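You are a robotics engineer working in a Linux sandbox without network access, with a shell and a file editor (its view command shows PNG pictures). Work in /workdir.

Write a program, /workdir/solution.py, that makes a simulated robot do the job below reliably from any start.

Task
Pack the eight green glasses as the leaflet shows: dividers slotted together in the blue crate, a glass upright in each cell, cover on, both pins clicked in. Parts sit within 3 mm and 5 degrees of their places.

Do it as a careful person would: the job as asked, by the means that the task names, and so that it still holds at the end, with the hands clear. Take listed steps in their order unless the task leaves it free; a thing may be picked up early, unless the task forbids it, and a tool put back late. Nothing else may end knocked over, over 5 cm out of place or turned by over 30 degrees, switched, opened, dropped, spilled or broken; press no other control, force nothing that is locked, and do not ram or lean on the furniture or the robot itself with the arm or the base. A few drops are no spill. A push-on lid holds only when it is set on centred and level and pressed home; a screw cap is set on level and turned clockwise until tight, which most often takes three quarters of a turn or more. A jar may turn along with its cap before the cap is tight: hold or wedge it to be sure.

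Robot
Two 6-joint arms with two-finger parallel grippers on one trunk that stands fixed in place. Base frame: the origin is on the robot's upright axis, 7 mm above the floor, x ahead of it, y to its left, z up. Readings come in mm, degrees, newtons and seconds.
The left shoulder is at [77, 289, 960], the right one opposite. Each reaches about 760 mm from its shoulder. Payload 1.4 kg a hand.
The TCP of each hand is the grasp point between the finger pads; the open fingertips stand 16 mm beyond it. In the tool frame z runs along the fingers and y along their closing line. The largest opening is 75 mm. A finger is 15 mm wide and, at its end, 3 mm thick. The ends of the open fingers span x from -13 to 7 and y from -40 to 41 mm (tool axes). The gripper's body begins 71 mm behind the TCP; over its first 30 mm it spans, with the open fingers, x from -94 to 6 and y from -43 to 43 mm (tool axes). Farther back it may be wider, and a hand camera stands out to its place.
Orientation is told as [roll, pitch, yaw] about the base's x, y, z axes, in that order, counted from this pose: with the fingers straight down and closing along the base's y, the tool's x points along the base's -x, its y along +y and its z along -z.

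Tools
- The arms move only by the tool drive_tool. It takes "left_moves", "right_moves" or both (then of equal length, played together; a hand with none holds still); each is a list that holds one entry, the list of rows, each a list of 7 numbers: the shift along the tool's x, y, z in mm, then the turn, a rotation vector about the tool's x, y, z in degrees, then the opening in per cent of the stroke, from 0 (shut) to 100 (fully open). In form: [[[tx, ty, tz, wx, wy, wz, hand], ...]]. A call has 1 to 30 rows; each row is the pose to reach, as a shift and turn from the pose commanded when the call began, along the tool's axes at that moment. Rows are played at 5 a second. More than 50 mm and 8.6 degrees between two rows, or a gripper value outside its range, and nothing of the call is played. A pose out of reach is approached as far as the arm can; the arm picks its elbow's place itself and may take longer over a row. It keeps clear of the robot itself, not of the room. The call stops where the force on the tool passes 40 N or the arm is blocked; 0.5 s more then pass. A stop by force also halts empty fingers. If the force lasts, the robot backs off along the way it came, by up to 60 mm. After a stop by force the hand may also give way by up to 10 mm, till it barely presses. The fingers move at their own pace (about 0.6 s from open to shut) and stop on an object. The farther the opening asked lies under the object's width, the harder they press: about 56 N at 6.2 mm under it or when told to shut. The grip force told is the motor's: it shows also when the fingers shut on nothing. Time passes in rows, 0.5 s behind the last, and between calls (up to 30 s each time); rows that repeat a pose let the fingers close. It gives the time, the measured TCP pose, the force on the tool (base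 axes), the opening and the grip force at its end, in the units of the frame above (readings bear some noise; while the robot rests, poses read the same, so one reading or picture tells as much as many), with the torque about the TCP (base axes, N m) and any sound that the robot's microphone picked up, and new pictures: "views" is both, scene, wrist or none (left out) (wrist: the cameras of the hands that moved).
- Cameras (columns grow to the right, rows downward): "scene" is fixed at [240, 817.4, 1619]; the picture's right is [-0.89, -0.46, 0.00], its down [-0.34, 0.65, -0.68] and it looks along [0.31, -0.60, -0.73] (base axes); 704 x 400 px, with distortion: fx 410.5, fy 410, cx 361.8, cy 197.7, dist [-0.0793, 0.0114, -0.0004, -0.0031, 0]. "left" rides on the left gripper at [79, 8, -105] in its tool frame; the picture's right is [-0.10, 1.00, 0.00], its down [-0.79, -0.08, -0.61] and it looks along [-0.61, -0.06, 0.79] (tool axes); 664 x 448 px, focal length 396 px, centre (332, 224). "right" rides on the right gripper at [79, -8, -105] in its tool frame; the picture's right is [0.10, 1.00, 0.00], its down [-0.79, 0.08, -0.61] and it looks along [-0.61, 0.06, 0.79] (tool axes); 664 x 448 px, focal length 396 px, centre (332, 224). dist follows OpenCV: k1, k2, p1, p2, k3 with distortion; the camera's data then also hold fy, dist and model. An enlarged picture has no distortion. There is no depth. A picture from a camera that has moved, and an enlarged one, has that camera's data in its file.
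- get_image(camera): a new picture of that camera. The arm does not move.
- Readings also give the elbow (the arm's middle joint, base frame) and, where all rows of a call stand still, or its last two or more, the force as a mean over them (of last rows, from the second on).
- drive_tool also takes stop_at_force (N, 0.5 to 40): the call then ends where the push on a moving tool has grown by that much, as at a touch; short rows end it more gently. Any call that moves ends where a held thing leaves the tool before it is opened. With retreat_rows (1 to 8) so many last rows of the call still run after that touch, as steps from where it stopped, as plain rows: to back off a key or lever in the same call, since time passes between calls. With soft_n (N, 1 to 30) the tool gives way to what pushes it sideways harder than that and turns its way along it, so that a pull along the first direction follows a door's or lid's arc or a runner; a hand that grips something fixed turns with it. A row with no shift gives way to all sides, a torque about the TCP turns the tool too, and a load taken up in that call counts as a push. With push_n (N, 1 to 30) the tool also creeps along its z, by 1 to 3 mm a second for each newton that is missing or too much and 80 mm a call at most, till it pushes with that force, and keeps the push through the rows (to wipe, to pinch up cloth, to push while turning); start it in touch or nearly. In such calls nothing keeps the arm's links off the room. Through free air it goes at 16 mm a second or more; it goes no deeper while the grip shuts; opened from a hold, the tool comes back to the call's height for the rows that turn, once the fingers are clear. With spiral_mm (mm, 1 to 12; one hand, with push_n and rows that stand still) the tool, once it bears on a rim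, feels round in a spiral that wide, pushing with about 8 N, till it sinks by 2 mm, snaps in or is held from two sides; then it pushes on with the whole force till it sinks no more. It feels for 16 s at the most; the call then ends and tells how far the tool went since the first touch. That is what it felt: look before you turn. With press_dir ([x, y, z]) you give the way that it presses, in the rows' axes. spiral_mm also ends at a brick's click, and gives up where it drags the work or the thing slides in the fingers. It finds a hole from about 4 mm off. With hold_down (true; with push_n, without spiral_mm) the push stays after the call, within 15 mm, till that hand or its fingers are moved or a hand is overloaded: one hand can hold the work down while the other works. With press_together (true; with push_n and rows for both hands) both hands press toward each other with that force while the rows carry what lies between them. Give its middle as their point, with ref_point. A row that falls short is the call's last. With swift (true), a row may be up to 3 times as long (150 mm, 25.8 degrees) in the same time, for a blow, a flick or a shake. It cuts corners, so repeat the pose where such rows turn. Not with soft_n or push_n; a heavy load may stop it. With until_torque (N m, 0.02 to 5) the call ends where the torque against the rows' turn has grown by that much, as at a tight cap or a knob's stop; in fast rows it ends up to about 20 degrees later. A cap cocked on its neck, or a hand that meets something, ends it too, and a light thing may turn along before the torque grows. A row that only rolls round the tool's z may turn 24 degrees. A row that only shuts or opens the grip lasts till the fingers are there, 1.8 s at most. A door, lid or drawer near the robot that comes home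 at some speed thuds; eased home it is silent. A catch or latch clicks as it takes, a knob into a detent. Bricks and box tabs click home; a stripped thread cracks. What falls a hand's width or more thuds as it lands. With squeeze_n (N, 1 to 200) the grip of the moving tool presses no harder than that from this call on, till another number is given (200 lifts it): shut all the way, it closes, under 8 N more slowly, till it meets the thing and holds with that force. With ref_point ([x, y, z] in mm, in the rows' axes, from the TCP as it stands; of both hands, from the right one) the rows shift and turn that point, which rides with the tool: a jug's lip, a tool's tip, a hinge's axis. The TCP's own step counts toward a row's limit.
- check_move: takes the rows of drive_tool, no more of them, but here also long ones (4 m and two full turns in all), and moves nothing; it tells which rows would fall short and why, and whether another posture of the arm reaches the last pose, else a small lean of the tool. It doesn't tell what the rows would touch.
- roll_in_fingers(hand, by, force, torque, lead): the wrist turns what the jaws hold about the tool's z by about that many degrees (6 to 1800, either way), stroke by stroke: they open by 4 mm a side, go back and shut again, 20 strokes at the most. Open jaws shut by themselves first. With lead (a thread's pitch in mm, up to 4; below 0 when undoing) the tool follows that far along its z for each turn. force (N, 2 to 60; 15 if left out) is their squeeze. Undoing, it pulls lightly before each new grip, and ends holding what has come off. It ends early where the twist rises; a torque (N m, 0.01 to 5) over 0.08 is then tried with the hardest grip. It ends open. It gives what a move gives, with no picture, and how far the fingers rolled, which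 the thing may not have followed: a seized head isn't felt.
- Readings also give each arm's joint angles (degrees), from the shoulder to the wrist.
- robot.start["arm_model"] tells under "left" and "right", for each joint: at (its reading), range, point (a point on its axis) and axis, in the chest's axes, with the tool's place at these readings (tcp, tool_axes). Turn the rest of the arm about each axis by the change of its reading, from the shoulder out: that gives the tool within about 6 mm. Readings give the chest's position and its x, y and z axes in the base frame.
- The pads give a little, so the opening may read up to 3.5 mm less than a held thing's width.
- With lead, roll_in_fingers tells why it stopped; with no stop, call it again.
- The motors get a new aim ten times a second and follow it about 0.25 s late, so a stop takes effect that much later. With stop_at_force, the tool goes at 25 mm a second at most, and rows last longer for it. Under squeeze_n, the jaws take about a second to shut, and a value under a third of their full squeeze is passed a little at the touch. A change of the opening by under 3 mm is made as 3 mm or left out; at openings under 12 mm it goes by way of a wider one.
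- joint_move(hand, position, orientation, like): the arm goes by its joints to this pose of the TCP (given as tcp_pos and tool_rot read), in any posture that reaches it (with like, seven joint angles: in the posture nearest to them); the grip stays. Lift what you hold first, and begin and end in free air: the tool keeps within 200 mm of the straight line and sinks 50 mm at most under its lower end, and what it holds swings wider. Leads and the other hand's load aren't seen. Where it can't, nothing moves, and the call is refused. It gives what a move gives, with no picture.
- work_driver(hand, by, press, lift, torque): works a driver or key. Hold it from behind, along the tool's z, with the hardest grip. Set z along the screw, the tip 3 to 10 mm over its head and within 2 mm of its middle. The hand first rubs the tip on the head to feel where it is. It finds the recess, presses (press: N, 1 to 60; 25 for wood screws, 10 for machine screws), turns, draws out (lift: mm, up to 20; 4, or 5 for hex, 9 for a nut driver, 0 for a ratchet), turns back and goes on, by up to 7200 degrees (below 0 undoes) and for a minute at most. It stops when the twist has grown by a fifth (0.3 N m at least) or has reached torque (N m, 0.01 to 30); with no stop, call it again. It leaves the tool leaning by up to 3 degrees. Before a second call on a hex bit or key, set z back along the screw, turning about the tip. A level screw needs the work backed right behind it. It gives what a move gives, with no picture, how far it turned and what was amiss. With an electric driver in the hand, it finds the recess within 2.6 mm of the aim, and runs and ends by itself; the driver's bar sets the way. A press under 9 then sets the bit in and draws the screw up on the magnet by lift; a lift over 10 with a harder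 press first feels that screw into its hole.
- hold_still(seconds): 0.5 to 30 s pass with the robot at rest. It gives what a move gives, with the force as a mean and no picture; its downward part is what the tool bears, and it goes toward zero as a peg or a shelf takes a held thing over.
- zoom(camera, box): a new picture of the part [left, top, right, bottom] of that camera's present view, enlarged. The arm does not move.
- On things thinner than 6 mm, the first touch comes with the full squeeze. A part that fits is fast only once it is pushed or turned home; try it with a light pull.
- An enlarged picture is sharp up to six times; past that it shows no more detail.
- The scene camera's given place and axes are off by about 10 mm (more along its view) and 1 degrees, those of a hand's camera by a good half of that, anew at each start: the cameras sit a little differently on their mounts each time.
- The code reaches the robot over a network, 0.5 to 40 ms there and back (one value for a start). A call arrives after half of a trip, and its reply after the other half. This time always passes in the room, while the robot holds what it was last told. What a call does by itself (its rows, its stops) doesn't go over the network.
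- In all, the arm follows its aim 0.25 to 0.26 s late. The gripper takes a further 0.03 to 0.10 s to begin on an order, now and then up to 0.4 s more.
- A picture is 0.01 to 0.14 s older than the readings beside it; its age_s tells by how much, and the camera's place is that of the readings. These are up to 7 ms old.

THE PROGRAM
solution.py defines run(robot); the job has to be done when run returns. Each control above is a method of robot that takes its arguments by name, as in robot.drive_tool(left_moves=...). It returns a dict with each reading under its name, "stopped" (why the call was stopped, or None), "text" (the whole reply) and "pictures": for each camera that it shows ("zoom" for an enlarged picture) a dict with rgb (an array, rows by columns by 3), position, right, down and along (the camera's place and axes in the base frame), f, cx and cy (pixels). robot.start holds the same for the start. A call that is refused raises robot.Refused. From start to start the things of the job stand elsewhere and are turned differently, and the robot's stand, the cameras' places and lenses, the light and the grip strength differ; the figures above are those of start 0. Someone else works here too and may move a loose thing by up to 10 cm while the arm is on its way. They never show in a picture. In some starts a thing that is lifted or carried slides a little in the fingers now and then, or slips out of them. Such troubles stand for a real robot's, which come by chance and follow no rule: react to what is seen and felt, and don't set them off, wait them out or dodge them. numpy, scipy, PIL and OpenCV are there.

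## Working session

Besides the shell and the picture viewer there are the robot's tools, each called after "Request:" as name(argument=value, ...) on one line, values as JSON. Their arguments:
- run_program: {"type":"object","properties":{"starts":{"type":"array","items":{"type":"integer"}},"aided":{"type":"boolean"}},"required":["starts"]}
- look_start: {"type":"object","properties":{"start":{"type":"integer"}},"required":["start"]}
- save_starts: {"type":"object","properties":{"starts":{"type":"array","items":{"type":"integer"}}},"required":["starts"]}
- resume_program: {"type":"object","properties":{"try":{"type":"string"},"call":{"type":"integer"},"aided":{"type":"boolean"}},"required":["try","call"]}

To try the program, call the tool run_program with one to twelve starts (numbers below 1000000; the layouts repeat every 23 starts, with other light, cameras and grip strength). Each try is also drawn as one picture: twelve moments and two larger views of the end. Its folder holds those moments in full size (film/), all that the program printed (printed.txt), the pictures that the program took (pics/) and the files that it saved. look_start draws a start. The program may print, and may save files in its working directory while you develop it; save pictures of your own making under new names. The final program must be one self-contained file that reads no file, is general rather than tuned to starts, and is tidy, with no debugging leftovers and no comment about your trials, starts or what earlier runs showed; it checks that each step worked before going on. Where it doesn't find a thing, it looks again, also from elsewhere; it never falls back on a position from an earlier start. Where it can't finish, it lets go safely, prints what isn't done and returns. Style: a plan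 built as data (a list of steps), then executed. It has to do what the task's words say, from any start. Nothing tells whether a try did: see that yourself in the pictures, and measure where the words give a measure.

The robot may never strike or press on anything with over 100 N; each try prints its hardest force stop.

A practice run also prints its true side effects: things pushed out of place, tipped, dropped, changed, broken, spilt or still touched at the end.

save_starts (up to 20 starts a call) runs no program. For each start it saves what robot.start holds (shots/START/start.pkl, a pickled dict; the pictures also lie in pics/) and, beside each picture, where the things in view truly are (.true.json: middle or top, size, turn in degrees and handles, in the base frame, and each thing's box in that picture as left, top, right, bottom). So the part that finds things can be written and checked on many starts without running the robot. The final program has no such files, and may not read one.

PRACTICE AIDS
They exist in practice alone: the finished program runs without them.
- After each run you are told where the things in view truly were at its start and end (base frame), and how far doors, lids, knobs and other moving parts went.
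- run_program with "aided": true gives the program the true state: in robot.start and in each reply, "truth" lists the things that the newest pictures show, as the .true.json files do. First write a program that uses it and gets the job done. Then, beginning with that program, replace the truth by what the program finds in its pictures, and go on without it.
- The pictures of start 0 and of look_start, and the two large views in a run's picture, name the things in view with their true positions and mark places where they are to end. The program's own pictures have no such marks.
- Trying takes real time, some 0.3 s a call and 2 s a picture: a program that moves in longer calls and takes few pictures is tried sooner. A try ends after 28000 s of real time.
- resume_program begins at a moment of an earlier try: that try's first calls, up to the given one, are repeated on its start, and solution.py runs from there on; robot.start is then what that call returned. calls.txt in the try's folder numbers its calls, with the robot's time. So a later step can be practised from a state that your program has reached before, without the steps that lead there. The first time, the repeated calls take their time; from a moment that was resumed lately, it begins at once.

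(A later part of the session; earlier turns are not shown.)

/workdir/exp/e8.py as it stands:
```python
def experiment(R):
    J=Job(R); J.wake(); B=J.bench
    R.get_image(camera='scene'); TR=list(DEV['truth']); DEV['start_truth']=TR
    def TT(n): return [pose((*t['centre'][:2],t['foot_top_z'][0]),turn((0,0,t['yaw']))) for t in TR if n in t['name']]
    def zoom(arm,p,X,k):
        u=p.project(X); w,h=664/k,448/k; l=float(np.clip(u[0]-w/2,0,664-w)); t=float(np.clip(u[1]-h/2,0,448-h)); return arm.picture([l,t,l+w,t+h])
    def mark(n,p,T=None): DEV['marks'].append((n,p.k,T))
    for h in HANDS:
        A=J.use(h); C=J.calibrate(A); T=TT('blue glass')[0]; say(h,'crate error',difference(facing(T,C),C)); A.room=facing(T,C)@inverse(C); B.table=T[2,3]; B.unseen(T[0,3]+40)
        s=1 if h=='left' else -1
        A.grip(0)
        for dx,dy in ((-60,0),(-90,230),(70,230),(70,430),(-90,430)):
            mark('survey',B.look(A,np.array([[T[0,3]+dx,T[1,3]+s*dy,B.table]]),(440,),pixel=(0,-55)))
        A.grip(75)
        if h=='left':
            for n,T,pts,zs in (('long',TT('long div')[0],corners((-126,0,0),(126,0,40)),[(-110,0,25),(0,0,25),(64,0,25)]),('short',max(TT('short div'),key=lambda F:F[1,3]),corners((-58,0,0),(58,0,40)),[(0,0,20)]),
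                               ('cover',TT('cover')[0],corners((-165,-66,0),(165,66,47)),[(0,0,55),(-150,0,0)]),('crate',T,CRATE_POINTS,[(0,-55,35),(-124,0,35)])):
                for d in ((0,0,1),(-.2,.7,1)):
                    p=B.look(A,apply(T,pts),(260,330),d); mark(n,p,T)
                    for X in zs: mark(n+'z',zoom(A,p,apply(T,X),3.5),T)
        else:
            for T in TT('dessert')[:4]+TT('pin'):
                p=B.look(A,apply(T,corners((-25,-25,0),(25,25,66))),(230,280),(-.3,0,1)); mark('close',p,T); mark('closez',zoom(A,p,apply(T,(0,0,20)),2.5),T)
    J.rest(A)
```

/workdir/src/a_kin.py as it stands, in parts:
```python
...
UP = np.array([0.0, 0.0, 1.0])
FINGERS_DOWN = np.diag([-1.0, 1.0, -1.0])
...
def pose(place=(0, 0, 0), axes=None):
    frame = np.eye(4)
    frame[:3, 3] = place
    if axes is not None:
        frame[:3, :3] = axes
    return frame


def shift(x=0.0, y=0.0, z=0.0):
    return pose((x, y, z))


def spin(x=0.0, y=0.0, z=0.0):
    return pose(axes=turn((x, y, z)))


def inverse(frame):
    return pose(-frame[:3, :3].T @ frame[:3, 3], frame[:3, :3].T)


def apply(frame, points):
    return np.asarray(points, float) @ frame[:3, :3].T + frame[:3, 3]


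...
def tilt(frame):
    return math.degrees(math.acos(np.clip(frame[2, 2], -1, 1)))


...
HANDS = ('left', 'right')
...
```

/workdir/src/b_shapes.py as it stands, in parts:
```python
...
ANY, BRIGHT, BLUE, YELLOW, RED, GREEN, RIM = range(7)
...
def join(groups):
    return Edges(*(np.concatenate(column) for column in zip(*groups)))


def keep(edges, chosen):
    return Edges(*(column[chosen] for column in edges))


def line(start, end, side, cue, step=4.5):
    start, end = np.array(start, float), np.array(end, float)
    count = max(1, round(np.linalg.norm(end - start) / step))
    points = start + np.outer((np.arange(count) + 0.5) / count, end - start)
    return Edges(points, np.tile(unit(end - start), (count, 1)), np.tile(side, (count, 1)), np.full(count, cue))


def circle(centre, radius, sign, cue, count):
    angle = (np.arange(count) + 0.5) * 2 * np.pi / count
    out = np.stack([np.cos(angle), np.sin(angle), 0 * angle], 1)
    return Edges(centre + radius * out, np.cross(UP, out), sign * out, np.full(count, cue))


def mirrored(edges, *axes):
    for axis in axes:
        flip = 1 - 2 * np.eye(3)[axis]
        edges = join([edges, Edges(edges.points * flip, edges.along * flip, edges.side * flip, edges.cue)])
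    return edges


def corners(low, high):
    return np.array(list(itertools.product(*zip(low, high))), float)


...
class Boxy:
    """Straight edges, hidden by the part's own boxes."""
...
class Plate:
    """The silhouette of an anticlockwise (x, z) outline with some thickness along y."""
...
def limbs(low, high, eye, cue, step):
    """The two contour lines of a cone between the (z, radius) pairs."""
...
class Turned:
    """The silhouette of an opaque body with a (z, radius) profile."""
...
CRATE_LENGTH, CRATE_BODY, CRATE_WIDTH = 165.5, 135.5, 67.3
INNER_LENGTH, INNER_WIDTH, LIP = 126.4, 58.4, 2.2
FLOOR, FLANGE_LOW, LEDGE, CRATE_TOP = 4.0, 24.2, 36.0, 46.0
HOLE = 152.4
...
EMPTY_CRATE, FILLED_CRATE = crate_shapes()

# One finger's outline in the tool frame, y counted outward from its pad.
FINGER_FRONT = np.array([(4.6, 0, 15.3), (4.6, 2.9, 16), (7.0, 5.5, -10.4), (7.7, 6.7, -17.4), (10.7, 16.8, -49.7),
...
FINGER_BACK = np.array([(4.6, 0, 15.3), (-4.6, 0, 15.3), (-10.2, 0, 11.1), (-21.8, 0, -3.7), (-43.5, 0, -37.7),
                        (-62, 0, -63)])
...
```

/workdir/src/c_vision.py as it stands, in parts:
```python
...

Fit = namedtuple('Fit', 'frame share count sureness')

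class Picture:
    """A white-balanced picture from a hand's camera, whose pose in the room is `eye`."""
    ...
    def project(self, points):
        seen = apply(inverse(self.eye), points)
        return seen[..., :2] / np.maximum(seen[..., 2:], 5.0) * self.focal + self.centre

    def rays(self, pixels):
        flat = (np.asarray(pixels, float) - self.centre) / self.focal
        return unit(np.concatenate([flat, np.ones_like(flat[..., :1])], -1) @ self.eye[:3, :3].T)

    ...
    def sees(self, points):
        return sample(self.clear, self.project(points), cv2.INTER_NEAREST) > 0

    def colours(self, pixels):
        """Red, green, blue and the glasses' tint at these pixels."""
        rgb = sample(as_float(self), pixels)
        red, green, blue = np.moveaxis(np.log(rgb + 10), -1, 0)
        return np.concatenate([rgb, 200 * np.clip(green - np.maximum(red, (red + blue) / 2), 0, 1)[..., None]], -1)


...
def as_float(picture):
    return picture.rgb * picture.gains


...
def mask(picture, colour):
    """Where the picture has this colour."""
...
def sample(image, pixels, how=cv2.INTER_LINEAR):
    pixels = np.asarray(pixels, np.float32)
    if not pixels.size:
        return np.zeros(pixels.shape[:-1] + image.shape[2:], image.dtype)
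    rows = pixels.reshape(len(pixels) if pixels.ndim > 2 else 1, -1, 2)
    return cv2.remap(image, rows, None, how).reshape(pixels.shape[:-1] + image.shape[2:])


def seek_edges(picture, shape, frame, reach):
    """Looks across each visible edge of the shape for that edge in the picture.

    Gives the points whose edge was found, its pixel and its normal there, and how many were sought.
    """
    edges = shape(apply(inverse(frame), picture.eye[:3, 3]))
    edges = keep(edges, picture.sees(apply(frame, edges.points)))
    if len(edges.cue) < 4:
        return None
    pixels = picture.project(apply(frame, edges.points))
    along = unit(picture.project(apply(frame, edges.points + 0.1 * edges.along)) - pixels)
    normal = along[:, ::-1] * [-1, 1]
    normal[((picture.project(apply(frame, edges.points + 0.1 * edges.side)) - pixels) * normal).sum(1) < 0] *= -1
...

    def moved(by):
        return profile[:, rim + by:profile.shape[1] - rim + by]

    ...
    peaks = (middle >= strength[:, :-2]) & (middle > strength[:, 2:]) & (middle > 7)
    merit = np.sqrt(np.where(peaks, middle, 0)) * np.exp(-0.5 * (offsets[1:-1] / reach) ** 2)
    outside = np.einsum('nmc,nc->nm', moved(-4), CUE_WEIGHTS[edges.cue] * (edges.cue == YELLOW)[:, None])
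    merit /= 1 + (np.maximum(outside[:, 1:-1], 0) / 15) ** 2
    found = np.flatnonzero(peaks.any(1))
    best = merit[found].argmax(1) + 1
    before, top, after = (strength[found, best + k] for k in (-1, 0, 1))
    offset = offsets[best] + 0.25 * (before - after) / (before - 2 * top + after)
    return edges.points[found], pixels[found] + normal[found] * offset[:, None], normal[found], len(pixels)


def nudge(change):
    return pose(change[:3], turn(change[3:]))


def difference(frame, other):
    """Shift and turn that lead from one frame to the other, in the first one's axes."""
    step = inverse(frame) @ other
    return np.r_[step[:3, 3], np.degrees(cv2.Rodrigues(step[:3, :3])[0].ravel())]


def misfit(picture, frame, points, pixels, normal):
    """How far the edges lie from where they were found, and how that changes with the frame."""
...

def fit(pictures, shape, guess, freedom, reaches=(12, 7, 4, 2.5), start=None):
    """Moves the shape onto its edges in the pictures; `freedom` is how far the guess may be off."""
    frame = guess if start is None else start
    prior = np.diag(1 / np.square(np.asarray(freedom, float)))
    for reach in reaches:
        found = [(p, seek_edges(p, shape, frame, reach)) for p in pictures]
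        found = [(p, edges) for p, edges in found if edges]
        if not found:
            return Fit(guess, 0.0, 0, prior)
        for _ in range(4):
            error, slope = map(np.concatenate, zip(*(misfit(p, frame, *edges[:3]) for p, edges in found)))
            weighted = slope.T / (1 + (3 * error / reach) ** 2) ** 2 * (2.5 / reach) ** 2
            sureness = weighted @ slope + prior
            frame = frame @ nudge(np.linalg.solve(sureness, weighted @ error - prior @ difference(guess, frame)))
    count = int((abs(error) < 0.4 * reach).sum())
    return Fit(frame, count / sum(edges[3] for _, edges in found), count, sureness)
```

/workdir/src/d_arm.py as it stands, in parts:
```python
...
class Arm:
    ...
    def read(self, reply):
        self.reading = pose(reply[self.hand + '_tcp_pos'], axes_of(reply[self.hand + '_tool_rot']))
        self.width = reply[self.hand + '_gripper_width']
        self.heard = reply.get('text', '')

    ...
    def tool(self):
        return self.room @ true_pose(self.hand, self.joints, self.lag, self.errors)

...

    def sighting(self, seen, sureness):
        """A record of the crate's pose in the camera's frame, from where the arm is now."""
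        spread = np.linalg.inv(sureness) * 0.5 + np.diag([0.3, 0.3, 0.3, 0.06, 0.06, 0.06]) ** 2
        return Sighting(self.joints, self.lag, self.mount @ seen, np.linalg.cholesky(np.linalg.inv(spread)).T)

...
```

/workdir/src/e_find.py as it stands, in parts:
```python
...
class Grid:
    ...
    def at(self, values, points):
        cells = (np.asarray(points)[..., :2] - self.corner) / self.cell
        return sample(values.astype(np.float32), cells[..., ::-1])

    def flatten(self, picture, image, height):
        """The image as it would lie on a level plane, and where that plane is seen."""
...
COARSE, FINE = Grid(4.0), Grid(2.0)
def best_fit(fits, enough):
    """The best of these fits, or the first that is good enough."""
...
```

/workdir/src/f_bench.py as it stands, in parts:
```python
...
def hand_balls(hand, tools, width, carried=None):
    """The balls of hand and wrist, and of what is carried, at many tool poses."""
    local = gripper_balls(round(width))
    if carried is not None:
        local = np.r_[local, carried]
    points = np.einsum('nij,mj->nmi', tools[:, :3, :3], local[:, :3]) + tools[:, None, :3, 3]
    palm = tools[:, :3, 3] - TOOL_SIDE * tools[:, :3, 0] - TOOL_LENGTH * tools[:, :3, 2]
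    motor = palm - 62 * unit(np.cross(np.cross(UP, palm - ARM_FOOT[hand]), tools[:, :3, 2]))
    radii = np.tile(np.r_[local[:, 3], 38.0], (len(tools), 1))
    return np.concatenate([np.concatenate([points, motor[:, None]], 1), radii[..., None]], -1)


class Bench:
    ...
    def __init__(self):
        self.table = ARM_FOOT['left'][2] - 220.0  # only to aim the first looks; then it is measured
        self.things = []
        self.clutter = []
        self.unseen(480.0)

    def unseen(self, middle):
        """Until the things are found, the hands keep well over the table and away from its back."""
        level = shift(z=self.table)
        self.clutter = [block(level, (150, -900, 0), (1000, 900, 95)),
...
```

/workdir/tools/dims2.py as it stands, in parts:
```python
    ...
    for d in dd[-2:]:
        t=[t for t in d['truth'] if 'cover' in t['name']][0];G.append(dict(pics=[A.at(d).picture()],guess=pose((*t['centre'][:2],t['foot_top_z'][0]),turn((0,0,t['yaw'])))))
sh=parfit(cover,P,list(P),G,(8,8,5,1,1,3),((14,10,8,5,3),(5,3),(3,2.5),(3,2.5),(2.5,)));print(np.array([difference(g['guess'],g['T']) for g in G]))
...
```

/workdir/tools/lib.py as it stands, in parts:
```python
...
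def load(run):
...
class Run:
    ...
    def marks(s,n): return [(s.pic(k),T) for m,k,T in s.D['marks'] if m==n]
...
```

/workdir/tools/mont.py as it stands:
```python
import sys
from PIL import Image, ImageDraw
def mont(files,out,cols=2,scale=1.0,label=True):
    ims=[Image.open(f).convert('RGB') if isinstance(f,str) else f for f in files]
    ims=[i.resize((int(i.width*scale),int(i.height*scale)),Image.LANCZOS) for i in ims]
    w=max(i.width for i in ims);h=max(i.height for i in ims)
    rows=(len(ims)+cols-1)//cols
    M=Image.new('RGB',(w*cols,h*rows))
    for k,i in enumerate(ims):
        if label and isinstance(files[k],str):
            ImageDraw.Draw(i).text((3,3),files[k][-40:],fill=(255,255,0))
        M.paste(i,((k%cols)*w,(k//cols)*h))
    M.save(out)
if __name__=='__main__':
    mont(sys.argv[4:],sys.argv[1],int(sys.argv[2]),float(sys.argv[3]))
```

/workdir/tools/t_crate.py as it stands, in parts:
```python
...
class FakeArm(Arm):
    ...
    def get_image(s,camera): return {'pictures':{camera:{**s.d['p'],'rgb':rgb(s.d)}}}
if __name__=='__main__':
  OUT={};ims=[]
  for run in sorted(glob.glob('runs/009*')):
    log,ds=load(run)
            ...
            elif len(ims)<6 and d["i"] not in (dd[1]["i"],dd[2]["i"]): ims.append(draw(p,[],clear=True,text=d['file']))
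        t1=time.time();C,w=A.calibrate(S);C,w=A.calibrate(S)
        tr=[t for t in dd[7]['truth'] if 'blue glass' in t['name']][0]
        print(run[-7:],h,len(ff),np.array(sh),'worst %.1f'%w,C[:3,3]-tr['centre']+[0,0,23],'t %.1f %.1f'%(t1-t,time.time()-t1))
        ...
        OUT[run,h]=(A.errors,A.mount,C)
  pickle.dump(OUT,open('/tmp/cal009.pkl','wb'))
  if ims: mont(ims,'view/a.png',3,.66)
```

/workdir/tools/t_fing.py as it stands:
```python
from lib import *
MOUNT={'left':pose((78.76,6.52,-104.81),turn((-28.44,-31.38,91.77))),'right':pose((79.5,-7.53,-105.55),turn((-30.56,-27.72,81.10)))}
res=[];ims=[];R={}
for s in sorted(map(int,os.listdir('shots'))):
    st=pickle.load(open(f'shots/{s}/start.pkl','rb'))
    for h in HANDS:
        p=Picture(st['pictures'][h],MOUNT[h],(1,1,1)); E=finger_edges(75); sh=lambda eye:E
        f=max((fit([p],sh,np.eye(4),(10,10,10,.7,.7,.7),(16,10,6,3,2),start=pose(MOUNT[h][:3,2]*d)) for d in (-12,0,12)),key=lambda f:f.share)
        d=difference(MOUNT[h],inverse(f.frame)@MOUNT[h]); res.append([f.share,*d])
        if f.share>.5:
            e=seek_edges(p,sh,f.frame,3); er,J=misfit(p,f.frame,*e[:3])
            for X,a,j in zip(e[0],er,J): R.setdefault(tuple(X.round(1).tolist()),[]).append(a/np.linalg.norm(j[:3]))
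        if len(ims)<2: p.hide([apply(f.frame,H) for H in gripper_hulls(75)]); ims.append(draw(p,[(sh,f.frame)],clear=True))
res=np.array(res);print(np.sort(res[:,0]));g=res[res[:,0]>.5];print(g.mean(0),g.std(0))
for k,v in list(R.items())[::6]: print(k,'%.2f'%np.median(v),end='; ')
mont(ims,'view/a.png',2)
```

View /workdir/view/a.png

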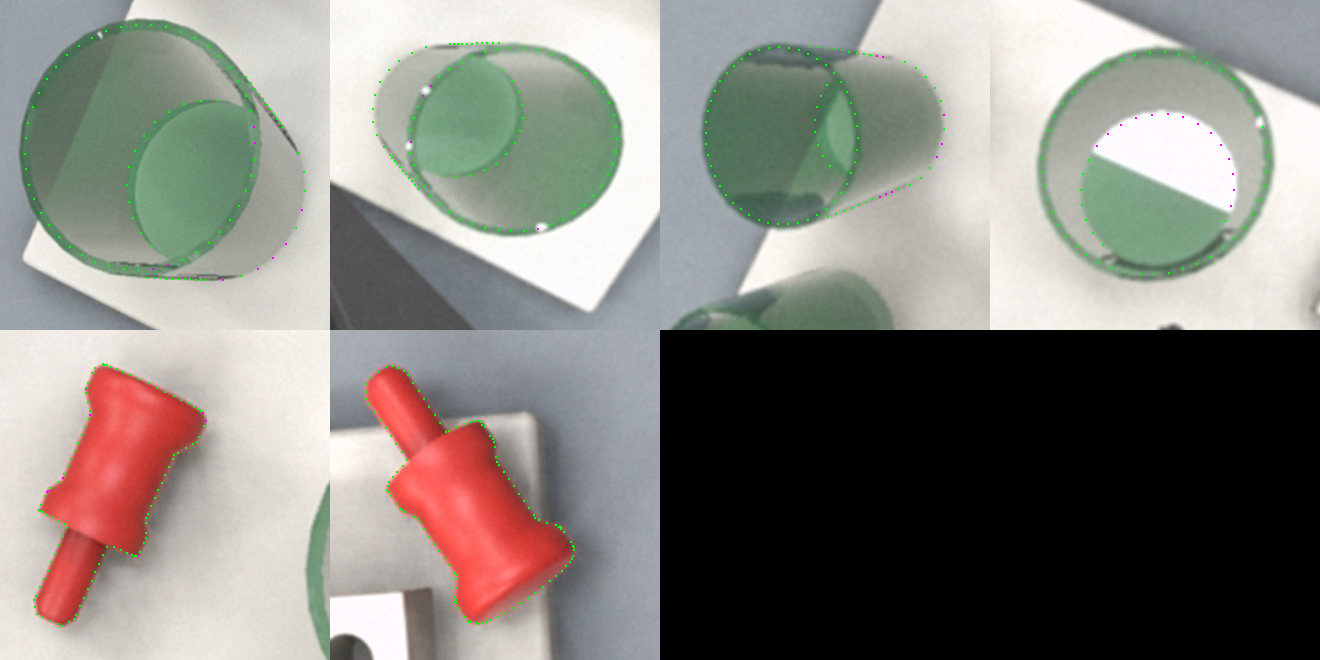

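```bash
cd /workdir && python - <<'EOF'
s=open('src/b_shapes.py').read()
i=s.index("# One finger's outline")
s=s[:i]+'''# The other parts' frames are also at the middle of their undersides; the pin's is at its tip.
BOARD = 8.0
LONG_HALF, SHORT_HALF, DIVIDER_HEIGHT, PITCH = 126.0, 58.0, 40.0, 64.0
COVER_LENGTH, COVER_WIDTH, COVER_HEIGHT, TAB, TAB_WIDTH = 133.8, 66.1, 40.7, 3.9, 22.1
HANDLE_LENGTH, HANDLE_TOP = 34.1, 64.5
GLASS_HEIGHT, GLASS_RADIUS = 66.0, 24.5
PIN_PROFILE = [(0, 2.6), (1.9, 3.9), (16.3, 3.9), (16.31, 9.5), (19.8, 9.5), (22.9, 8), (34.5, 8), (38.1, 10.55),
               (41.8, 10.55), (42.8, 9.5)]
PIN_SHAFT, PIN_LENGTH = 16.3, 42.5


def divider_shape(half, slots, slots_up):
    edge = [(half, 36), (half - 2, 40)]
    for x in slots:
        edge += [(x + 3.8, 40), (x + 1.8, 36), (x + 1.8, 19.5), (x - 1.8, 19.5), (x - 1.8, 36), (x - 3.8, 40)]
    outline = [(2 - half, 0), (half - 2, 0), (half, 2)] + edge + [(2 - half, 40), (-half, 36), (-half, 2)]
    return Plate(outline if slots_up else [(-x, DIVIDER_HEIGHT - z) for x, z in outline], 1.5, YELLOW)


def cover_shape():
    edges = mirrored(join([
        line((0, COVER_WIDTH, COVER_HEIGHT), (COVER_LENGTH - 1, COVER_WIDTH, COVER_HEIGHT), (0, -1, 0), BRIGHT),
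        line((COVER_LENGTH, 0, COVER_HEIGHT), (COVER_LENGTH, COVER_WIDTH - 1, COVER_HEIGHT), (-1, 0, 0), BRIGHT),
        line((CRATE_LENGTH, 0, TAB), (CRATE_LENGTH, TAB_WIDTH - 1, TAB), UP, ANY, 3),
        line((COVER_LENGTH + 2, TAB_WIDTH, TAB), (CRATE_LENGTH - 1, TAB_WIDTH, TAB), UP, ANY)]), 0, 1)
    holes = mirrored(circle(np.array([HOLE, 0, TAB]), 4.55, 1, BRIGHT, 12), 0)
    body = Boxy(join([edges, holes]),
                np.array([[(-COVER_LENGTH, -COVER_WIDTH, 0), (COVER_LENGTH, COVER_WIDTH, COVER_HEIGHT)],
                          [(-HANDLE_LENGTH, -7, COVER_HEIGHT), (HANDLE_LENGTH, 7, HANDLE_TOP)]]))
    handle = Plate([(-HANDLE_LENGTH, 44.3), (HANDLE_LENGTH, 44.3), (HANDLE_LENGTH, HANDLE_TOP),
                    (-HANDLE_LENGTH, HANDLE_TOP)], 6.4, BLUE)
    return lambda eye: join([body(eye), handle(eye)])


GLASS_RIM = circle(UP * GLASS_HEIGHT, 23.3, 1, RIM, 48)
GLASS_FLOOR, GLASS_FOOT = circle(UP * 10.5, 19.6, -1, GREEN, 28), circle(UP * 0, 21.8, -1, ANY, 28)


def glass_shape(eye):
    """The rim, the floor as far as it shows through the mouth, and the contour of wall and foot."""
    through = GLASS_FLOOR.points + (eye - GLASS_FLOOR.points) * (GLASS_HEIGHT - 10.5) / max(eye[2] - 10.5, 1)
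    outer = ((GLASS_FOOT.points - eye) * GLASS_FOOT.side).sum(1) > 0.06 * eye[2]
    return join([GLASS_RIM, keep(GLASS_FLOOR, np.hypot(through[:, 0], through[:, 1]) < 20),
                 keep(GLASS_FOOT, outer == (eye[2] > 0))] + limbs((4, 22), (58, 24.3), eye, ANY, 6))


'''+s[i:]
open('src/b_shapes.py','w').write(s)
EOF
cat > src/b_things.py <<'EOF'

# ---------------------------------------------------------------- kinds of things

def grips(places, leans):
    """Tool poses on a thing: at these (x, z) places, closing along its y and leaning about that line."""
    return np.array([shift(x, 0, z) @ spin(y=lean) @ pose(axes=FINGERS_DOWN) for x, z in places for lean in leans])


def bite(tools, depth):
    """The same grips, drawn back till the fingertips reach `depth` under each place."""
    lowest = (tools[:, 2, :3] @ FINGER_BACK.T).min(1)
    return np.array([tool @ shift(z=(depth + low) / -tool[2, 2]) for tool, low in zip(tools, lowest)])


def ring(levels, count=8):
    return np.concatenate([circle(UP * z, radius, 1, ANY, count).points for z, radius in levels])


class Kind:
    """What a sort of thing looks like, how much room it takes and how it is held."""

    def __init__(self, name, count, shape, hull, bulk, grips, width, opening, round_thing=False):
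        self.name, self.count, self.shape, self.hull, self.bulk = name, count, shape, hull, bulk
        self.grips, self.width, self.opening, self.round = grips, width, opening, round_thing
        self.twins = np.array([spin(z=angle) for angle in range(0, 360, 10 if round_thing else 180)])
        self.middle = (hull.min(0) + hull.max(0)) / 2


def divider_kind(name, count, half, slots, slots_up, offsets):
    box = (-half, -1.5, 0), (half, 1.5, DIVIDER_HEIGHT)
    return Kind(name, count, divider_shape(half, slots, slots_up), corners(*box), [box],
                bite(grips([(x, DIVIDER_HEIGHT) for x in offsets], range(-45, 46, 5)), 15), 3.0, 22.0)


LONG = divider_kind('long divider', 1, LONG_HALF, (PITCH, 0, -PITCH), True, (-40, -22, 22, 40))
SHORT = divider_kind('short divider', 3, SHORT_HALF, (0,), False, (-40, -26, -13, 0, 13, 26, 40))
GLASS = Kind('glass', 8, glass_shape, ring([(0, 23), (GLASS_HEIGHT, 26)]),
             [((-GLASS_RADIUS, -GLASS_RADIUS, 0), (GLASS_RADIUS, GLASS_RADIUS, GLASS_HEIGHT), True)],
             grips([(0, GLASS_HEIGHT - 11)], range(-30, 66, 5)) @ shift(1, 0, -9), 48.5, 64.0, True)
COVER = Kind('cover', 1, cover_shape(),
             np.r_[corners((-COVER_LENGTH, -COVER_WIDTH, 0), (COVER_LENGTH, COVER_WIDTH, COVER_HEIGHT)),
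                   corners((-CRATE_LENGTH, -TAB_WIDTH, 0), (CRATE_LENGTH, TAB_WIDTH, TAB)),
                   [(x, y, 0) for x in (-67, 0, 67) for y in (-COVER_WIDTH, 0, COVER_WIDTH)]],
             [((-COVER_LENGTH, -COVER_WIDTH, 0), (COVER_LENGTH, COVER_WIDTH, COVER_HEIGHT)),
              ((-CRATE_LENGTH, -TAB_WIDTH, 0), (CRATE_LENGTH, TAB_WIDTH, TAB)),
              ((-HANDLE_LENGTH, -7, 0), (HANDLE_LENGTH, 7, HANDLE_TOP))],
             bite(grips([(x, HANDLE_TOP) for x in (-14, 0, 14)], range(-40, 46, 5)), 19), 14.0, 36.0)
PIN = Kind('pin', 2, Turned(PIN_PROFILE, RED), ring([(0, 4), (PIN_SHAFT, 10), (PIN_LENGTH, 11)]),
           [((-10.5, -10.5, PIN_SHAFT), (10.5, 10.5, PIN_LENGTH), True), ((-4, -4, 0), (4, 4, PIN_SHAFT), True)],
           grips([(0, 31)], (0, 15, 30, 40, 45, 50, 55, 75, 90, 105, 125)) @ shift(1, 0, -8), 20.0, 36.0, True)
CRATE = Kind('crate', 1, EMPTY_CRATE,
             np.array([(x, y, z) for x in np.linspace(-1, 1, 7) * CRATE_LENGTH for y in (-CRATE_WIDTH, CRATE_WIDTH)
                       for z in (FLANGE_LOW, CRATE_TOP)]),
             [((-CRATE_LENGTH, -CRATE_WIDTH, 0), (CRATE_LENGTH, CRATE_WIDTH, LEDGE)),
              ((-INNER_LENGTH - 4, -INNER_WIDTH - 4, 0), (INNER_LENGTH + 4, INNER_WIDTH + 4, CRATE_TOP))],
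             shift(y=(INNER_WIDTH + CRATE_WIDTH) / 2) @ bite(grips([(x, CRATE_TOP) for x in (-32, 32)], range(-30, 31, 10)), 26),
             9.0, 30.0)


class Thing:
    def __init__(self, kind, frame):
        self.kind, self.frame, self.shape = kind, frame, kind.shape
        self.seat = None  # its pose in the crate's frame, once it is there

    @property
    def middle(self):
        return apply(self.frame, self.kind.middle)
EOF
cat >> src/e_find.py <<'EOF'


def footprint(picture, image, heights):
    """The cells over which the image is set at all these heights, as far as they are seen."""
    layers = [FINE.flatten(picture, image, height) for height in heights]
    return (np.all([(flat > 0.5) | (seen < 0.9) for flat, seen in layers], 0)
            & (np.sum([flat > 0.5 for flat, _ in layers], 0) > len(heights) / 2)).astype(np.uint8)


def patches(cells, least):
    """Middle, heading, length and width of each patch of at least this many cells."""
    count, labels, sizes, _ = cv2.connectedComponentsWithStats(cells)
    for label in range(1, count):
        if sizes[label, cv2.CC_STAT_AREA] >= least:
            middle, (a, b), angle = cv2.minAreaRect(np.float32(FINE.xy[labels == label]))
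            yield middle, angle if a > b else angle + 90, max(a, b), min(a, b)


def find_dividers(kind, picture, table):
    yellow = cv2.dilate(mask(picture, 'yellow'), np.ones((3, 3)))
    cells = cv2.dilate(footprint(picture, yellow, table + BOARD + np.array([12, 24, 36])), np.ones((5, 5)))
    length = 2 * kind.hull[:, 0].max()
    for middle, yaw, seen, _ in patches(cells, 120):
        if 0.55 * length < seen < length + 45:
            guess = shift(*middle, table + BOARD) @ spin(z=yaw)
            yield best_fit((fit([picture], kind.shape, guess @ shift(side * (seen - 8 - length) / 2),
                                (10, 8, 3, 1.5, 0.7, 4)) for side in (0, -1, 1)), 0.85)


def find_covers(kind, picture, table):
    cells = footprint(picture, mask(picture, 'blue'), table + BOARD + np.array([47, 53, 59]))
    for middle, yaw, length, width in patches(cells, 60):
        if 45 < length < 100 and width < 36:
            guess = shift(*middle, table + BOARD) @ spin(z=yaw)
            yield best_fit((fit([picture], kind.shape, guess @ spin(z=off), (8, 8, 5, 2, 2, 6), (16, 11, 7, 4, 2.5))
                            for off in (0, -5, 5)), 0.8)


def find_glasses(kind, picture, table):
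    outlines, _ = cv2.findContours(cv2.morphologyEx(mask(picture, 'green'), cv2.MORPH_CLOSE, np.ones((9, 9))),
                                   cv2.RETR_EXTERNAL, cv2.CHAIN_APPROX_SIMPLE)
    green = cv2.drawContours(np.zeros_like(picture.clear), outlines, -1, 1, -1)
    tint = picture.colours(np.stack(np.meshgrid(*map(np.arange, green.shape[::-1])), -1))[..., 3]
    ridge = cv2.GaussianBlur(np.clip(cv2.morphologyEx(cv2.GaussianBlur(tint, (0, 0), 0.8), cv2.MORPH_TOPHAT,
                                                      np.ones((7, 7))) / 14 - 0.3, 0, 1), (0, 0), 1.5)
    depth = cv2.GaussianBlur(cv2.distanceTransform(footprint(picture, green, table + np.array([20, 40, 60])),
                                                   cv2.DIST_L2, 5), (0, 0), 1.5) * FINE.cell
    stances = [shift(z=33 + lift) for lift in (0, BOARD)]
    stances += [shift(z=38) @ spin(z=way) @ spin(y=lean) for lean in (11, 22) for way in range(0, 360, 30)]
    stances = np.array([shift(x, y) @ stance @ shift(z=-33) for x in range(-12, 13, 2) for y in range(-12, 13, 2)
                        for stance in stances])
    rims, bodies, beside = (np.einsum('nij,mj->nmi', stances[:, :3, :3], points) + stances[:, None, :3, 3] for points in
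                            (GLASS_RIM.points[::2], ring([(10, 15)]), ring([(0, 27)])))
    for cell in np.argwhere((depth > 10) & (depth >= ndimage.maximum_filter(depth, 19))):
        foot = np.array([*FINE.xy[tuple(cell)], table])
        score = sum(weight * sample(image, picture.project(points + foot)).mean(1) for weight, image, points in
                    ((1, ridge, rims), (0.2, green, bodies), (-0.2, green, beside)))
        upright = stances[:, 2, 2] > 0.999
        picks = [np.where(upright, score, -1).argmax(), *np.argsort(np.where(upright, 1, -score))[:3]]
        yield best_fit((fit([picture], kind.shape, pose(foot) @ stances[k],
                            (5, 5, 4, 1, 1, 1) if upright[k] else (7, 7, 3, 8, 8, 1), (6, 4, 2.5, 2.5))
                        for k in picks), 0.8)


def find_pins(kind, picture, table):
    red = cv2.morphologyEx(mask(picture, 'red'), cv2.MORPH_OPEN, np.ones((3, 3))) * picture.clear
    count, _, sizes, centres = cv2.connectedComponentsWithStats(red)
    for area, ray in zip(sizes[1:, cv2.CC_STAT_AREA], picture.rays(centres[1:])):
        def place(height):
            return picture.eye[:3, 3] + ray * (table + height - picture.eye[2, 3]) / ray[2]

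        scale = picture.focal / np.linalg.norm(place(20) - picture.eye[:3, 3])
        if ray[2] < -0.3 and 200 < area / scale ** 2 < 1500:
            lying = [pose(place(15)) @ spin(z=way) @ spin(y=lean) @ shift(z=-27)
                     for way in range(0, 360, 15) for lean in (87, 67, 107)]
            lying.sort(key=lambda guess: -sample(red, picture.project(apply(guess, ring([(2, 2), (9, 2), (40, 9)])))).sum())
            guesses = [(guess, (4, 5, 5, 10, 8, 1)) for guess in lying[:3]]
            guesses.append((pose(place(34)) @ shift(z=-30), (5, 5, 5, 2, 2, 1)))
            yield best_fit((fit([picture], kind.shape, guess, freedom, (5 * scale, 3 * scale, 3, 2.5))
                            for guess, freedom in guesses), 0.95)


FINDERS = {LONG: find_dividers, SHORT: find_dividers, COVER: find_covers, GLASS: find_glasses, PIN: find_pins}


def find(kind, pictures, table):
    """The poses of all things of this kind that the pictures show, the surest first."""
    scored = []
    for picture in pictures:
        for found in FINDERS[kind](kind, picture, table):
            seen = picture.sees(apply(found.frame, kind.hull)).mean()
            if found.share > 0.55 and found.count > 24 and seen > 0.45:
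                scored.append((found.share + 0.5 * seen, found.frame))
    frames = []
    for _, frame in sorted(scored, key=lambda pair: -pair[0]):
        size = np.maximum(kind.hull.max(0) - kind.middle, 15) * 1.1
        if all((abs(apply(inverse(other) @ frame, kind.middle) - kind.middle) > size).any() for other in frames):
            frames.append(frame)
    return frames
EOF
cat > tools/t_find.py <<'EOF'
from t_crate import *
def surveys():
    R=Run('runs/013_start3');TR=R.D['start_truth'];yield '013',[p for p,_ in R.marks('survey')],TR
    cal=pickle.load(open('/tmp/cal009.pkl','rb'))
    for run in sorted(glob.glob('runs/009*')):
        log,ds=load(run);pics=[];TR=[]
        for h in HANDS:
            A=FakeArm(log,ds,h);A.errors,A.mount,C=cal[run,h];dd=[d for d in ds if d['cam']==h and d['i']>0]
            c=[t for t in dd[7]['truth'] if 'blue glass' in t['name']][0];A.room=pose(np.array(c['centre'])-[0,0,23]-C[:3,3])
            for d in dd[:4]:
                pics.append(A.at(d).picture());TR+=[t for t in d['truth'] if all(np.linalg.norm(np.subtract(t['centre'],o['centre']))>3 for o in TR)]
        yield run,pics,TR
def report(pics,TR,table=None):
    table=table or [t for t in TR if 'blue glass' in t['name']][0]['foot_top_z'][0];out=[]
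    for kind,n in ((LONG,'long div'),(SHORT,'short div'),(COVER,'cover'),(GLASS,'dessert'),(PIN,'pin')):
        t0=time.time();F=find(kind,pics,table);tt=[t for t in TR if n in t['name']];s=''
        for f in F:
            d=[np.linalg.norm(apply(f,kind.middle)-t['centre']) for t in tt];k=np.argmin(d);s+=' %.0f'%d[k]+('(%d/%d)'%(tilt(f),tt[k]['tilt']) if max(tilt(f),tt[k]['tilt'])>3 else '');out.append((kind.shape,f))
        print(' |',n,len(F),'/',len(tt),s,'%.1fs'%(time.time()-t0),end='')
    print();return out
if __name__=='__main__':
    for name,pics,TR in surveys(): print(name,end='');report(pics,TR)
EOF
python tools/t_crate.py >/dev/null 2>&1; sed -i "s/C,w=A.calibrate(S);C,w=A.calibrate(S)/C,w=A.calibrate(S);C,w=A.calibrate([s for s,m in zip(S,w) if m<12]);w=0/" tools/t_crate.py; python tools/t_crate.py | wc -l; python tools/t_find.py
```

```text
0
013 | long div 1 / 1  3 0.5s | short div 5 / 3  5 2 41 3 42 0.4s | cover 1 / 1  11 0.4s | dessert 8 / 8  4 6 9 11 7 4 9 5(12/16) 1.2s | pin 0 / 2  0.3s
runs/009_start1 | long div 1 / 1  3 0.4s | short div 3 / 3  4 4 4 0.4s | cover 1 / 1  13 0.3s | dessert 7 / 8  8 5 10 6 8 5 3 0.8s | pin 0 / 2  0.3s
runs/009_start11 | long div 1 / 1  4 0.3s | short div 5 / 3  4 5 3 43 43 0.3s | cover 1 / 1  12 0.3s | dessert 8 / 8  5 5 5 4(24/24) 6 7 7 6(13/16) 1.0s | pin 1 / 2  24(0/87) 0.2s
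runs/009_start13 | long div 1 / 1  4 0.3s | short div 3 / 3  5 6 6 0.3s | cover 1 / 1  12 0.4s | dessert 8 / 8  4 4 10 3 2 8 4 4 1.1s | pin 1 / 2  9 0.2s
runs/009_start14 | long div 1 / 1  3 0.3s | short div 3 / 3  2 1 2 0.3s | cover 1 / 1  12 0.4s | dessert 8 / 8  6 8 7 8 10 5 7 2(19/20) 1.1s | pin 0 / 2  0.2s
runs/009_start15 | long div 1 / 1  3 0.4s | short div 5 / 3  3 1 3 42 41 0.4s | cover 1 / 1  13 0.4s | dessert 7 / 8  5 3 5 6 2(21/21) 7 2 1.0s | pin 0 / 2  0.2s
runs/009_start4 | long div 1 / 1  3 0.3s | short div 4 / 3  3 4 3 44 0.3s | cover 1 / 1  12 0.3s | dessert 8 / 8  3 6 7 7 2(19/19) 9 6 2(15/16) 0.9s | pin 1 / 2  13 0.2s
runs/009_start6 | long div 1 / 1  2 0.3s | short div 4 / 3  2 3 2 43 0.3s | cover 1 / 1  11 0.3s | dessert 7 / 8  6 6 9 4 5(20/22) 4(12/21) 3(14/11) 0.9s | pin 0 / 2  0.3s
runs/009_start7 | long div 1 / 1  2 0.3s | short div 5 / 3  3 1 2 42 43 0.3s | cover 1 / 1  13 0.3s | dessert 8 / 8  10 12 7 6 11 7 9 5 1.0s | pin 0 / 2  0.2sTraceback (most recent call last):
  File "/workdir/tools/t_crate.py", line 22, in <module>
    if f: S.append(A.sighting(p,f))
                   ~~~~~~~~~~^^^^^
  File "/workdir/src/d_arm.py", line 155, in sighting
    spread = np.linalg.inv(sureness) * 0.5 + np.diag([0.3, 0.3, 0.3, 0.06, 0.06, 0.06]) ** 2
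             ~~~~~~~~~~~~~^^^^^^^^^^
    a, wrap = _makearray(a)
              ~~~~~~~~~~^^^
    new = asarray(a)
ValueError: setting an array element with a sequence. The requested array has an inhomogeneous shape after 1 dimensions. The detected shape was (4,) + inhomogeneous part.
/workdir/src/e_find.py:140: RuntimeWarning: overflow encountered in scalar negative
  lying.sort(key=lambda guess: -sample(red, picture.project(apply(guess, ring([(2, 2), (9, 2), (40, 9)])))).sum())
```

```bash
cd /workdir && python - <<'EOF'
s=open('src/e_find.py').read()
s=s.replace("lying.sort(key=lambda guess: -sample(red, picture.project(apply(guess, ring([(2, 2), (9, 2), (40, 9)])))).sum())","lying.sort(key=lambda guess: -sample(red, picture.project(apply(guess, PIN_CORE))).mean())")
s=s.replace("def find_pins(","PIN_CORE = ring([(2, 2), (9, 2), (40, 9)])\n\n\ndef find_pins(")
s=s.replace('''        if 0.55 * length < seen < length + 45:
''','''        if 0.55 * length < seen < length + 45:
''')
s=s.replace('''def find(kind, pictures, table):
    """The poses of all things of this kind that the pictures show, the surest first."""''','''def find(kind, pictures, table, known=()):
    """The things of this kind that the pictures show besides the known ones, the surest first."""''')
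i=s.index("    frames = []\n")
s=s[:i]+'''    things = []
    for _, frame in sorted(scored, key=lambda pair: -pair[0]):
        thing = Thing(kind, frame)
        if not any(other.contains(thing.middle) for other in [*known, *things] if FINDERS.get(other.kind) is FINDERS[kind]):
            things.append(thing)
    return things
'''
open('src/e_find.py','w').write(s)
s=open('src/b_things.py').read()
s+='''
    def contains(self, point):
        size = np.maximum(self.kind.hull.max(0) - self.kind.middle, 14) * 1.1
        return (abs(apply(inverse(self.frame), point) - self.kind.middle) < size).all()
'''
open('src/b_things.py','w').write(s)
s=open('tools/t_find.py').read()
s=s.replace("F=find(kind,pics,table);","TH=find(kind,pics,table,known);known+=TH;F=[t.frame for t in TH];").replace(";out=[]\n",";out=[];known=[]\n")
s=s.replace("s+=' %.0f'%d[k]+","e=apply(f,kind.middle)-tt[k]['centre'];s+=' %.0f,%.0f'%(np.hypot(*e[:2]),e[2])+")
open('tools/t_find.py','w').write(s)
EOF
sed -i "s/A.sighting(p,f)/A.sighting(inverse(p.eye)@f.frame,f.sureness)/" tools/t_crate.py; python tools/t_crate.py | wc -l; python tools/t_find.py | sed 's/ [0-9.]*s |/ |/g'
```

```text
16
013 | long div 1 / 1  3,0 | short div 3 / 3  4,-3 2,-1 2,1 | cover 1 / 1  2,-11 | dessert 8 / 8  3,-3 3,-5 5,-8 8,-8 5,-4 4,-2 0,-9 5,-2(12/16) | pin 2 / 2  8,-19(87/87) 7,-14(85/87) 0.2s
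runs/009_start1 | long div 1 / 1  1,1 | short div 3 / 3  2,-0 3,-1 2,0 | cover 1 / 1  3,-13 | dessert 7 / 8  5,-6 4,-2 7,-7 3,-5 5,-6 5,-2 2,-1 | pin 2 / 2  4,-8(63/67) 5,-10(81/87) 0.2s
runs/009_start11 | long div 1 / 1  3,2 | short div 3 / 3  4,2 5,1 3,-0 | cover 1 / 1  1,-12 | dessert 8 / 8  2,-4 2,-4 4,-2 3,-3(24/24) 3,-5 6,-5 4,-6 4,-4(13/16) | pin 3 / 2  8,-13(75/87) 4,-6(80/87) 18,16(0/87) 0.2s
runs/009_start13 | long div 1 / 1  4,0 | short div 3 / 3  5,0 5,-2 6,-1 | cover 1 / 1  3,-11 | dessert 8 / 8  4,-0 3,-1 5,-9 2,-2 1,-2 3,-8 2,-3 0,-4 | pin 2 / 2  1,-9 5,-7(79/94) 0.2s
runs/009_start14 | long div 1 / 1  1,2 | short div 3 / 3  2,1 1,1 2,-0 | cover 1 / 1  1,-12 | dessert 8 / 8  5,-2 5,-6 4,-6 6,-5 6,-8 5,-1 3,-6 9,-2(21/20) | pin 2 / 2  11,-18(82/87) 14,-15(84/87) 0.1s
runs/009_start15 | long div 1 / 1  3,1 | short div 3 / 3  3,1 0,-1 3,-0 | cover 1 / 1  3,-12 | dessert 7 / 8  1,-5 2,-3 1,-5 1,-6 1,-2(21/21) 5,-6 2,-2 | pin 2 / 2  4,-10(82/87) 4,-10(92/87) 0.1s
runs/009_start4 | long div 1 / 1  3,-1 | short div 3 / 3  3,0 4,-1 3,-0 | cover 1 / 1  3,-12 | dessert 8 / 8  3,-1 4,-4 5,-5 6,-5 2,-1(19/19) 8,-5 3,-6 2,2(15/16) | pin 2 / 2  7,-12 5,-10(78/87) 0.2s
runs/009_start6 | long div 1 / 1  2,0 | short div 3 / 3  2,-0 2,-1 2,-0 | cover 1 / 1  1,-11 | dessert 7 / 8  1,-6 3,-5 5,-5 1,-4 3,-4(21/22) 2,-4(12/21) 2,1(14/11) | pin 2 / 2  11,-17(85/87) 9,-17(82/87) 0.2s
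runs/009_start7 | long div 1 / 1  1,-0 | short div 3 / 3  1,-2 1,1 1,-0 | cover 1 / 1  1,-12 | dessert 8 / 8  7,-4 7,-5 7,-1 7,-2 8,-5 7,-2 4,-3 5,-4 | pin 2 / 2  3,-18(84/87) 12,-18(85/87) 0.1s
```

```bash
cd /workdir && cat > tools/t_bias.py <<'EOF'
import lib
from lib import *
R=Run('runs/013_start3');Z=R.marks('closez');C=R.marks('close');TR=R.D['start_truth']
orig=Picture.colours
for g in (1,1.5,2.2):
    def col(self,px):
        c=orig(self,px);m=c[...,:3].mean((-1,-2),keepdims=True)+1;c[...,:3]=(c[...,:3]/m)**g*m/g;return c
    Picture.colours=col;out=[]
    for p in [p for p,_ in R.marks('survey')[5:]+C+Z[4:]]:
        for f in find_pins(PIN,p,743):
            f=fit([p],PIN.shape,f.frame,(30,30,30,10,10,1),(3,2.5,2.5));X=apply(f.frame,(0,0,27))
            if f.share>.8: out.append((p.focal/np.linalg.norm(X-p.eye[:3,3]),X[2]-760.6))
    print(g,np.array(sorted(out)).T)
EOF
python tools/t_bias.py
```

```text
1 [[  0.75   0.78   0.81   0.85   0.88   0.9    1.23   1.24   1.26   1.28   1.38   3.24   3.27]
 [-26.53 -25.68 -21.86 -29.78 -10.8  -16.64 -13.36  -3.16 -14.68 -10.93 -15.14  -5.86  -4.68]]
1.5 [[  0.76   0.79   0.82   0.86   0.89   0.9    1.24   1.25   1.29   1.29   1.43   3.27   3.28]
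 [-19.53 -21.15 -12.77 -21.71  -8.1  -12.71  -2.01  -8.58  -7.69  -7.33  -6.66  -3.36  -3.34]]
2.2 [[ 0.78  0.84  0.89  0.9   0.91  1.28  1.31  1.33  1.47  3.3   3.3 ]
 [-9.1  -1.53 -8.54 -5.07 -8.07 -0.24 -3.77  2.14  1.73 -2.05 -0.82]]
```

```bash
cd /workdir && python - <<'EOF'
s=open('src/c_vision.py').read()
s=s.replace('''    def moved(by):
''','''    level = profile[..., :3].mean((1, 2), keepdims=True) + 1
    profile[..., :3] = (profile[..., :3] / level) ** 2.2 * level / 2.2  # blur is even only in linear light

    def moved(by):
''')
s=s.replace('''    Gives the points whose edge was found, its pixel and its normal there, and how many were sought.
''','''    Gives the points whose edge was found, its pixel, normal and cue there, and how many were sought.
''')
s=s.replace('''    return edges.points[found], pixels[found] + normal[found] * offset[:, None], normal[found], len(pixels)''',
'''    return (edges.points[found], pixels[found] + normal[found] * offset[:, None], normal[found],
            edges.cue[found], len(pixels))''')
i=s.index("def fit(")
s=s[:i]+'''def fit(pictures, shape, guess, freedom, reaches=(12, 7, 4, 2.5), start=None):
    """Moves the shape onto its edges in the pictures; `freedom` is how far the guess may be off."""
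    frame = guess if start is None else start
    prior = np.diag(1 / np.square([*freedom, 0.25]))  # the last unknown is how far edges bleed, in pixels
    for reach in reaches:
        found = [(p, seek_edges(p, shape, frame, reach)) for p in pictures]
        found = [(p, edges) for p, edges in found if edges]
        if not found:
            return Fit(guess, 0.0, 0, np.linalg.inv(prior)[:6, :6])
        signed, bleed = np.concatenate([edges[3] != ANY for _, edges in found]), 0.0
        for _ in range(4):
            error, slope = map(np.concatenate, zip(*(misfit(p, frame, *edges[:3]) for p, edges in found)))
            slope, left = np.c_[slope, signed], error - bleed * signed
            weighted = slope.T / (1 + (3 * left / reach) ** 2) ** 2 * (2.5 / reach) ** 2
            spread = np.linalg.inv(weighted @ slope + prior)
            *change, bleed = spread @ (weighted @ error - prior @ np.r_[difference(guess, frame), 0])
            frame = frame @ nudge(change)
    count = int((abs(left) < 0.4 * reach).sum())
    return Fit(frame, count / sum(edges[4] for _, edges in found), count, spread[:6, :6])
'''
s=s.replace("'frame share count sureness'","'frame share count spread'")
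open('src/c_vision.py','w').write(s)
s=open('src/d_arm.py').read()
s=s.replace("def sighting(self, seen, sureness)","def sighting(self, seen, spread)").replace("np.linalg.inv(sureness) * 0.5","spread * 0.5")
open('src/d_arm.py','w').write(s)
EOF
sed -i 's/\.sureness/.spread/' src/g_job.py tools/t_crate.py; python tools/t_fing.py | head -3; python tools/t_crate.py | cut -c1-90 | head -6; python tools/t_find.py | sed 's/ [0-9.]*s |/ |/g' | head -4
python - <<'EOF'
import sys; sys.path.insert(0,'tools')
from t_find import *
ims=[]
for name,pics,TR in list(surveys())[:6:2]:
    z=[t for t in TR if 'blue glass' in t['name']][0]['foot_top_z'][0];L=[]
    for p in pics:
        ch=[FINE.flatten(p,as_float(p)[...,k],z) for k in range(3)];im=np.stack([c[0] for c in ch],-1);im[ch[0][1]<.99]=np.nan;L.append(im)
    m=np.nan_to_num(np.nanmedian(L,0))[::-1,::-1][80:,120:780];l=np.log(m+10)
    ims+=[Image.fromarray(np.clip(m,0,255).astype(np.uint8)),Image.fromarray(np.clip(128+500*(l[...,2]-l[...,0]),0,255).astype(np.uint8)).convert('RGB')]
mont(ims,'view/a.png',2)
EOF
```

```text
[0.16 0.36 0.38 0.39 0.4  0.41 0.42 0.43 0.46 0.47 0.49 0.49 0.5  0.5  0.5  0.52 0.88 0.89 0.91 0.91 0.91 0.93 0.93 0.94 0.94 0.94 0.94 0.94 0.95 0.95 0.95 0.95 0.96 0.96 0.96 0.96 0.97 0.97 0.98
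 0.98 0.98 0.98 0.98 0.98 0.98 0.99 0.99 0.99]
[ 0.94  0.17  0.02  2.45  0.06 -0.03 -0.1 ] [0.08 2.28 2.45 7.26 0.43 0.39 0.36]
_start1 left 1 [0.87 0.95 0.98 0.88 0.8  0.86 0.87 0.84 0.91 0.97 0.91 0.91 0.81] worst 0.
_start1 right 1 [0.85 0.87 1.   0.98 0.89 0.84 0.89 0.88 0.97 0.96 0.89 0.81 0.86] worst 0
start11 left 1 [0.88 0.89 0.91 0.92 0.95 0.86 0.92 0.98 0.96 0.97 0.87 0.77 0.74] worst 0.
start11 right 1 [0.96 0.95 0.92 0.94 0.94 0.78 0.93 0.98 0.88 0.92 0.85 0.83 0.  ] worst 0
start13 left 1 [0.   0.85 0.92 0.8  0.9  0.95 0.95 0.9  0.82 0.97 0.97 0.97 0.87] worst 0.
start13 right 1 [0.97 0.   0.   0.84 0.99 0.99 0.89 0.98 0.98 0.98 0.99 0.   0.  ] worst 0
013 | long div 1 / 1  2,1 | short div 3 / 3  1,2 1,1 2,1 | cover 1 / 1  2,-12 | dessert 8 / 8  3,-3 3,-4 5,-8 8,-8 5,-4 4,-1 0,-8 5,-1(13/16) | pin 3 / 2  7,-12(83/87) 7,-11(82/87) 789,0(105/87) 0.2s
runs/009_start1 | long div 1 / 1  2,-1 | short div 3 / 3  2,1 2,-1 2,-1 | cover 1 / 1  1,-13 | dessert 7 / 8  5,-5 4,-2 7,-7 3,-3 5,-5 5,-1 2,-0 | pin 3 / 2  4,-4(79/87) 3,0(65/67) 812,6(106/67) 0.2s
runs/009_start11 | long div 1 / 1  3,1 | short div 3 / 3  3,2 5,-0 3,1 | cover 1 / 1  2,-12 | dessert 8 / 8  2,-4 2,-3 3,-1 5,-7 3,-2(24/24) 6,-5 4,-5 3,-3(13/16) | pin 2 / 2  3,-12(83/87) 3,3(84/87) 0.2s
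runs/009_start13 | long div 1 / 1  5,-1 | short div 3 / 3  6,1 5,2 5,-0 | cover 1 / 1  4,-11 | dessert 8 / 8  4,1 3,-1 6,-8 2,-2 3,-7 2,-4 0,-4 1,-5 | pin 3 / 2  3,0(88/94) 3,-4 21,-12(100/0) 0.2s<stdin>:8: RuntimeWarning: All-NaN slice encountered
```

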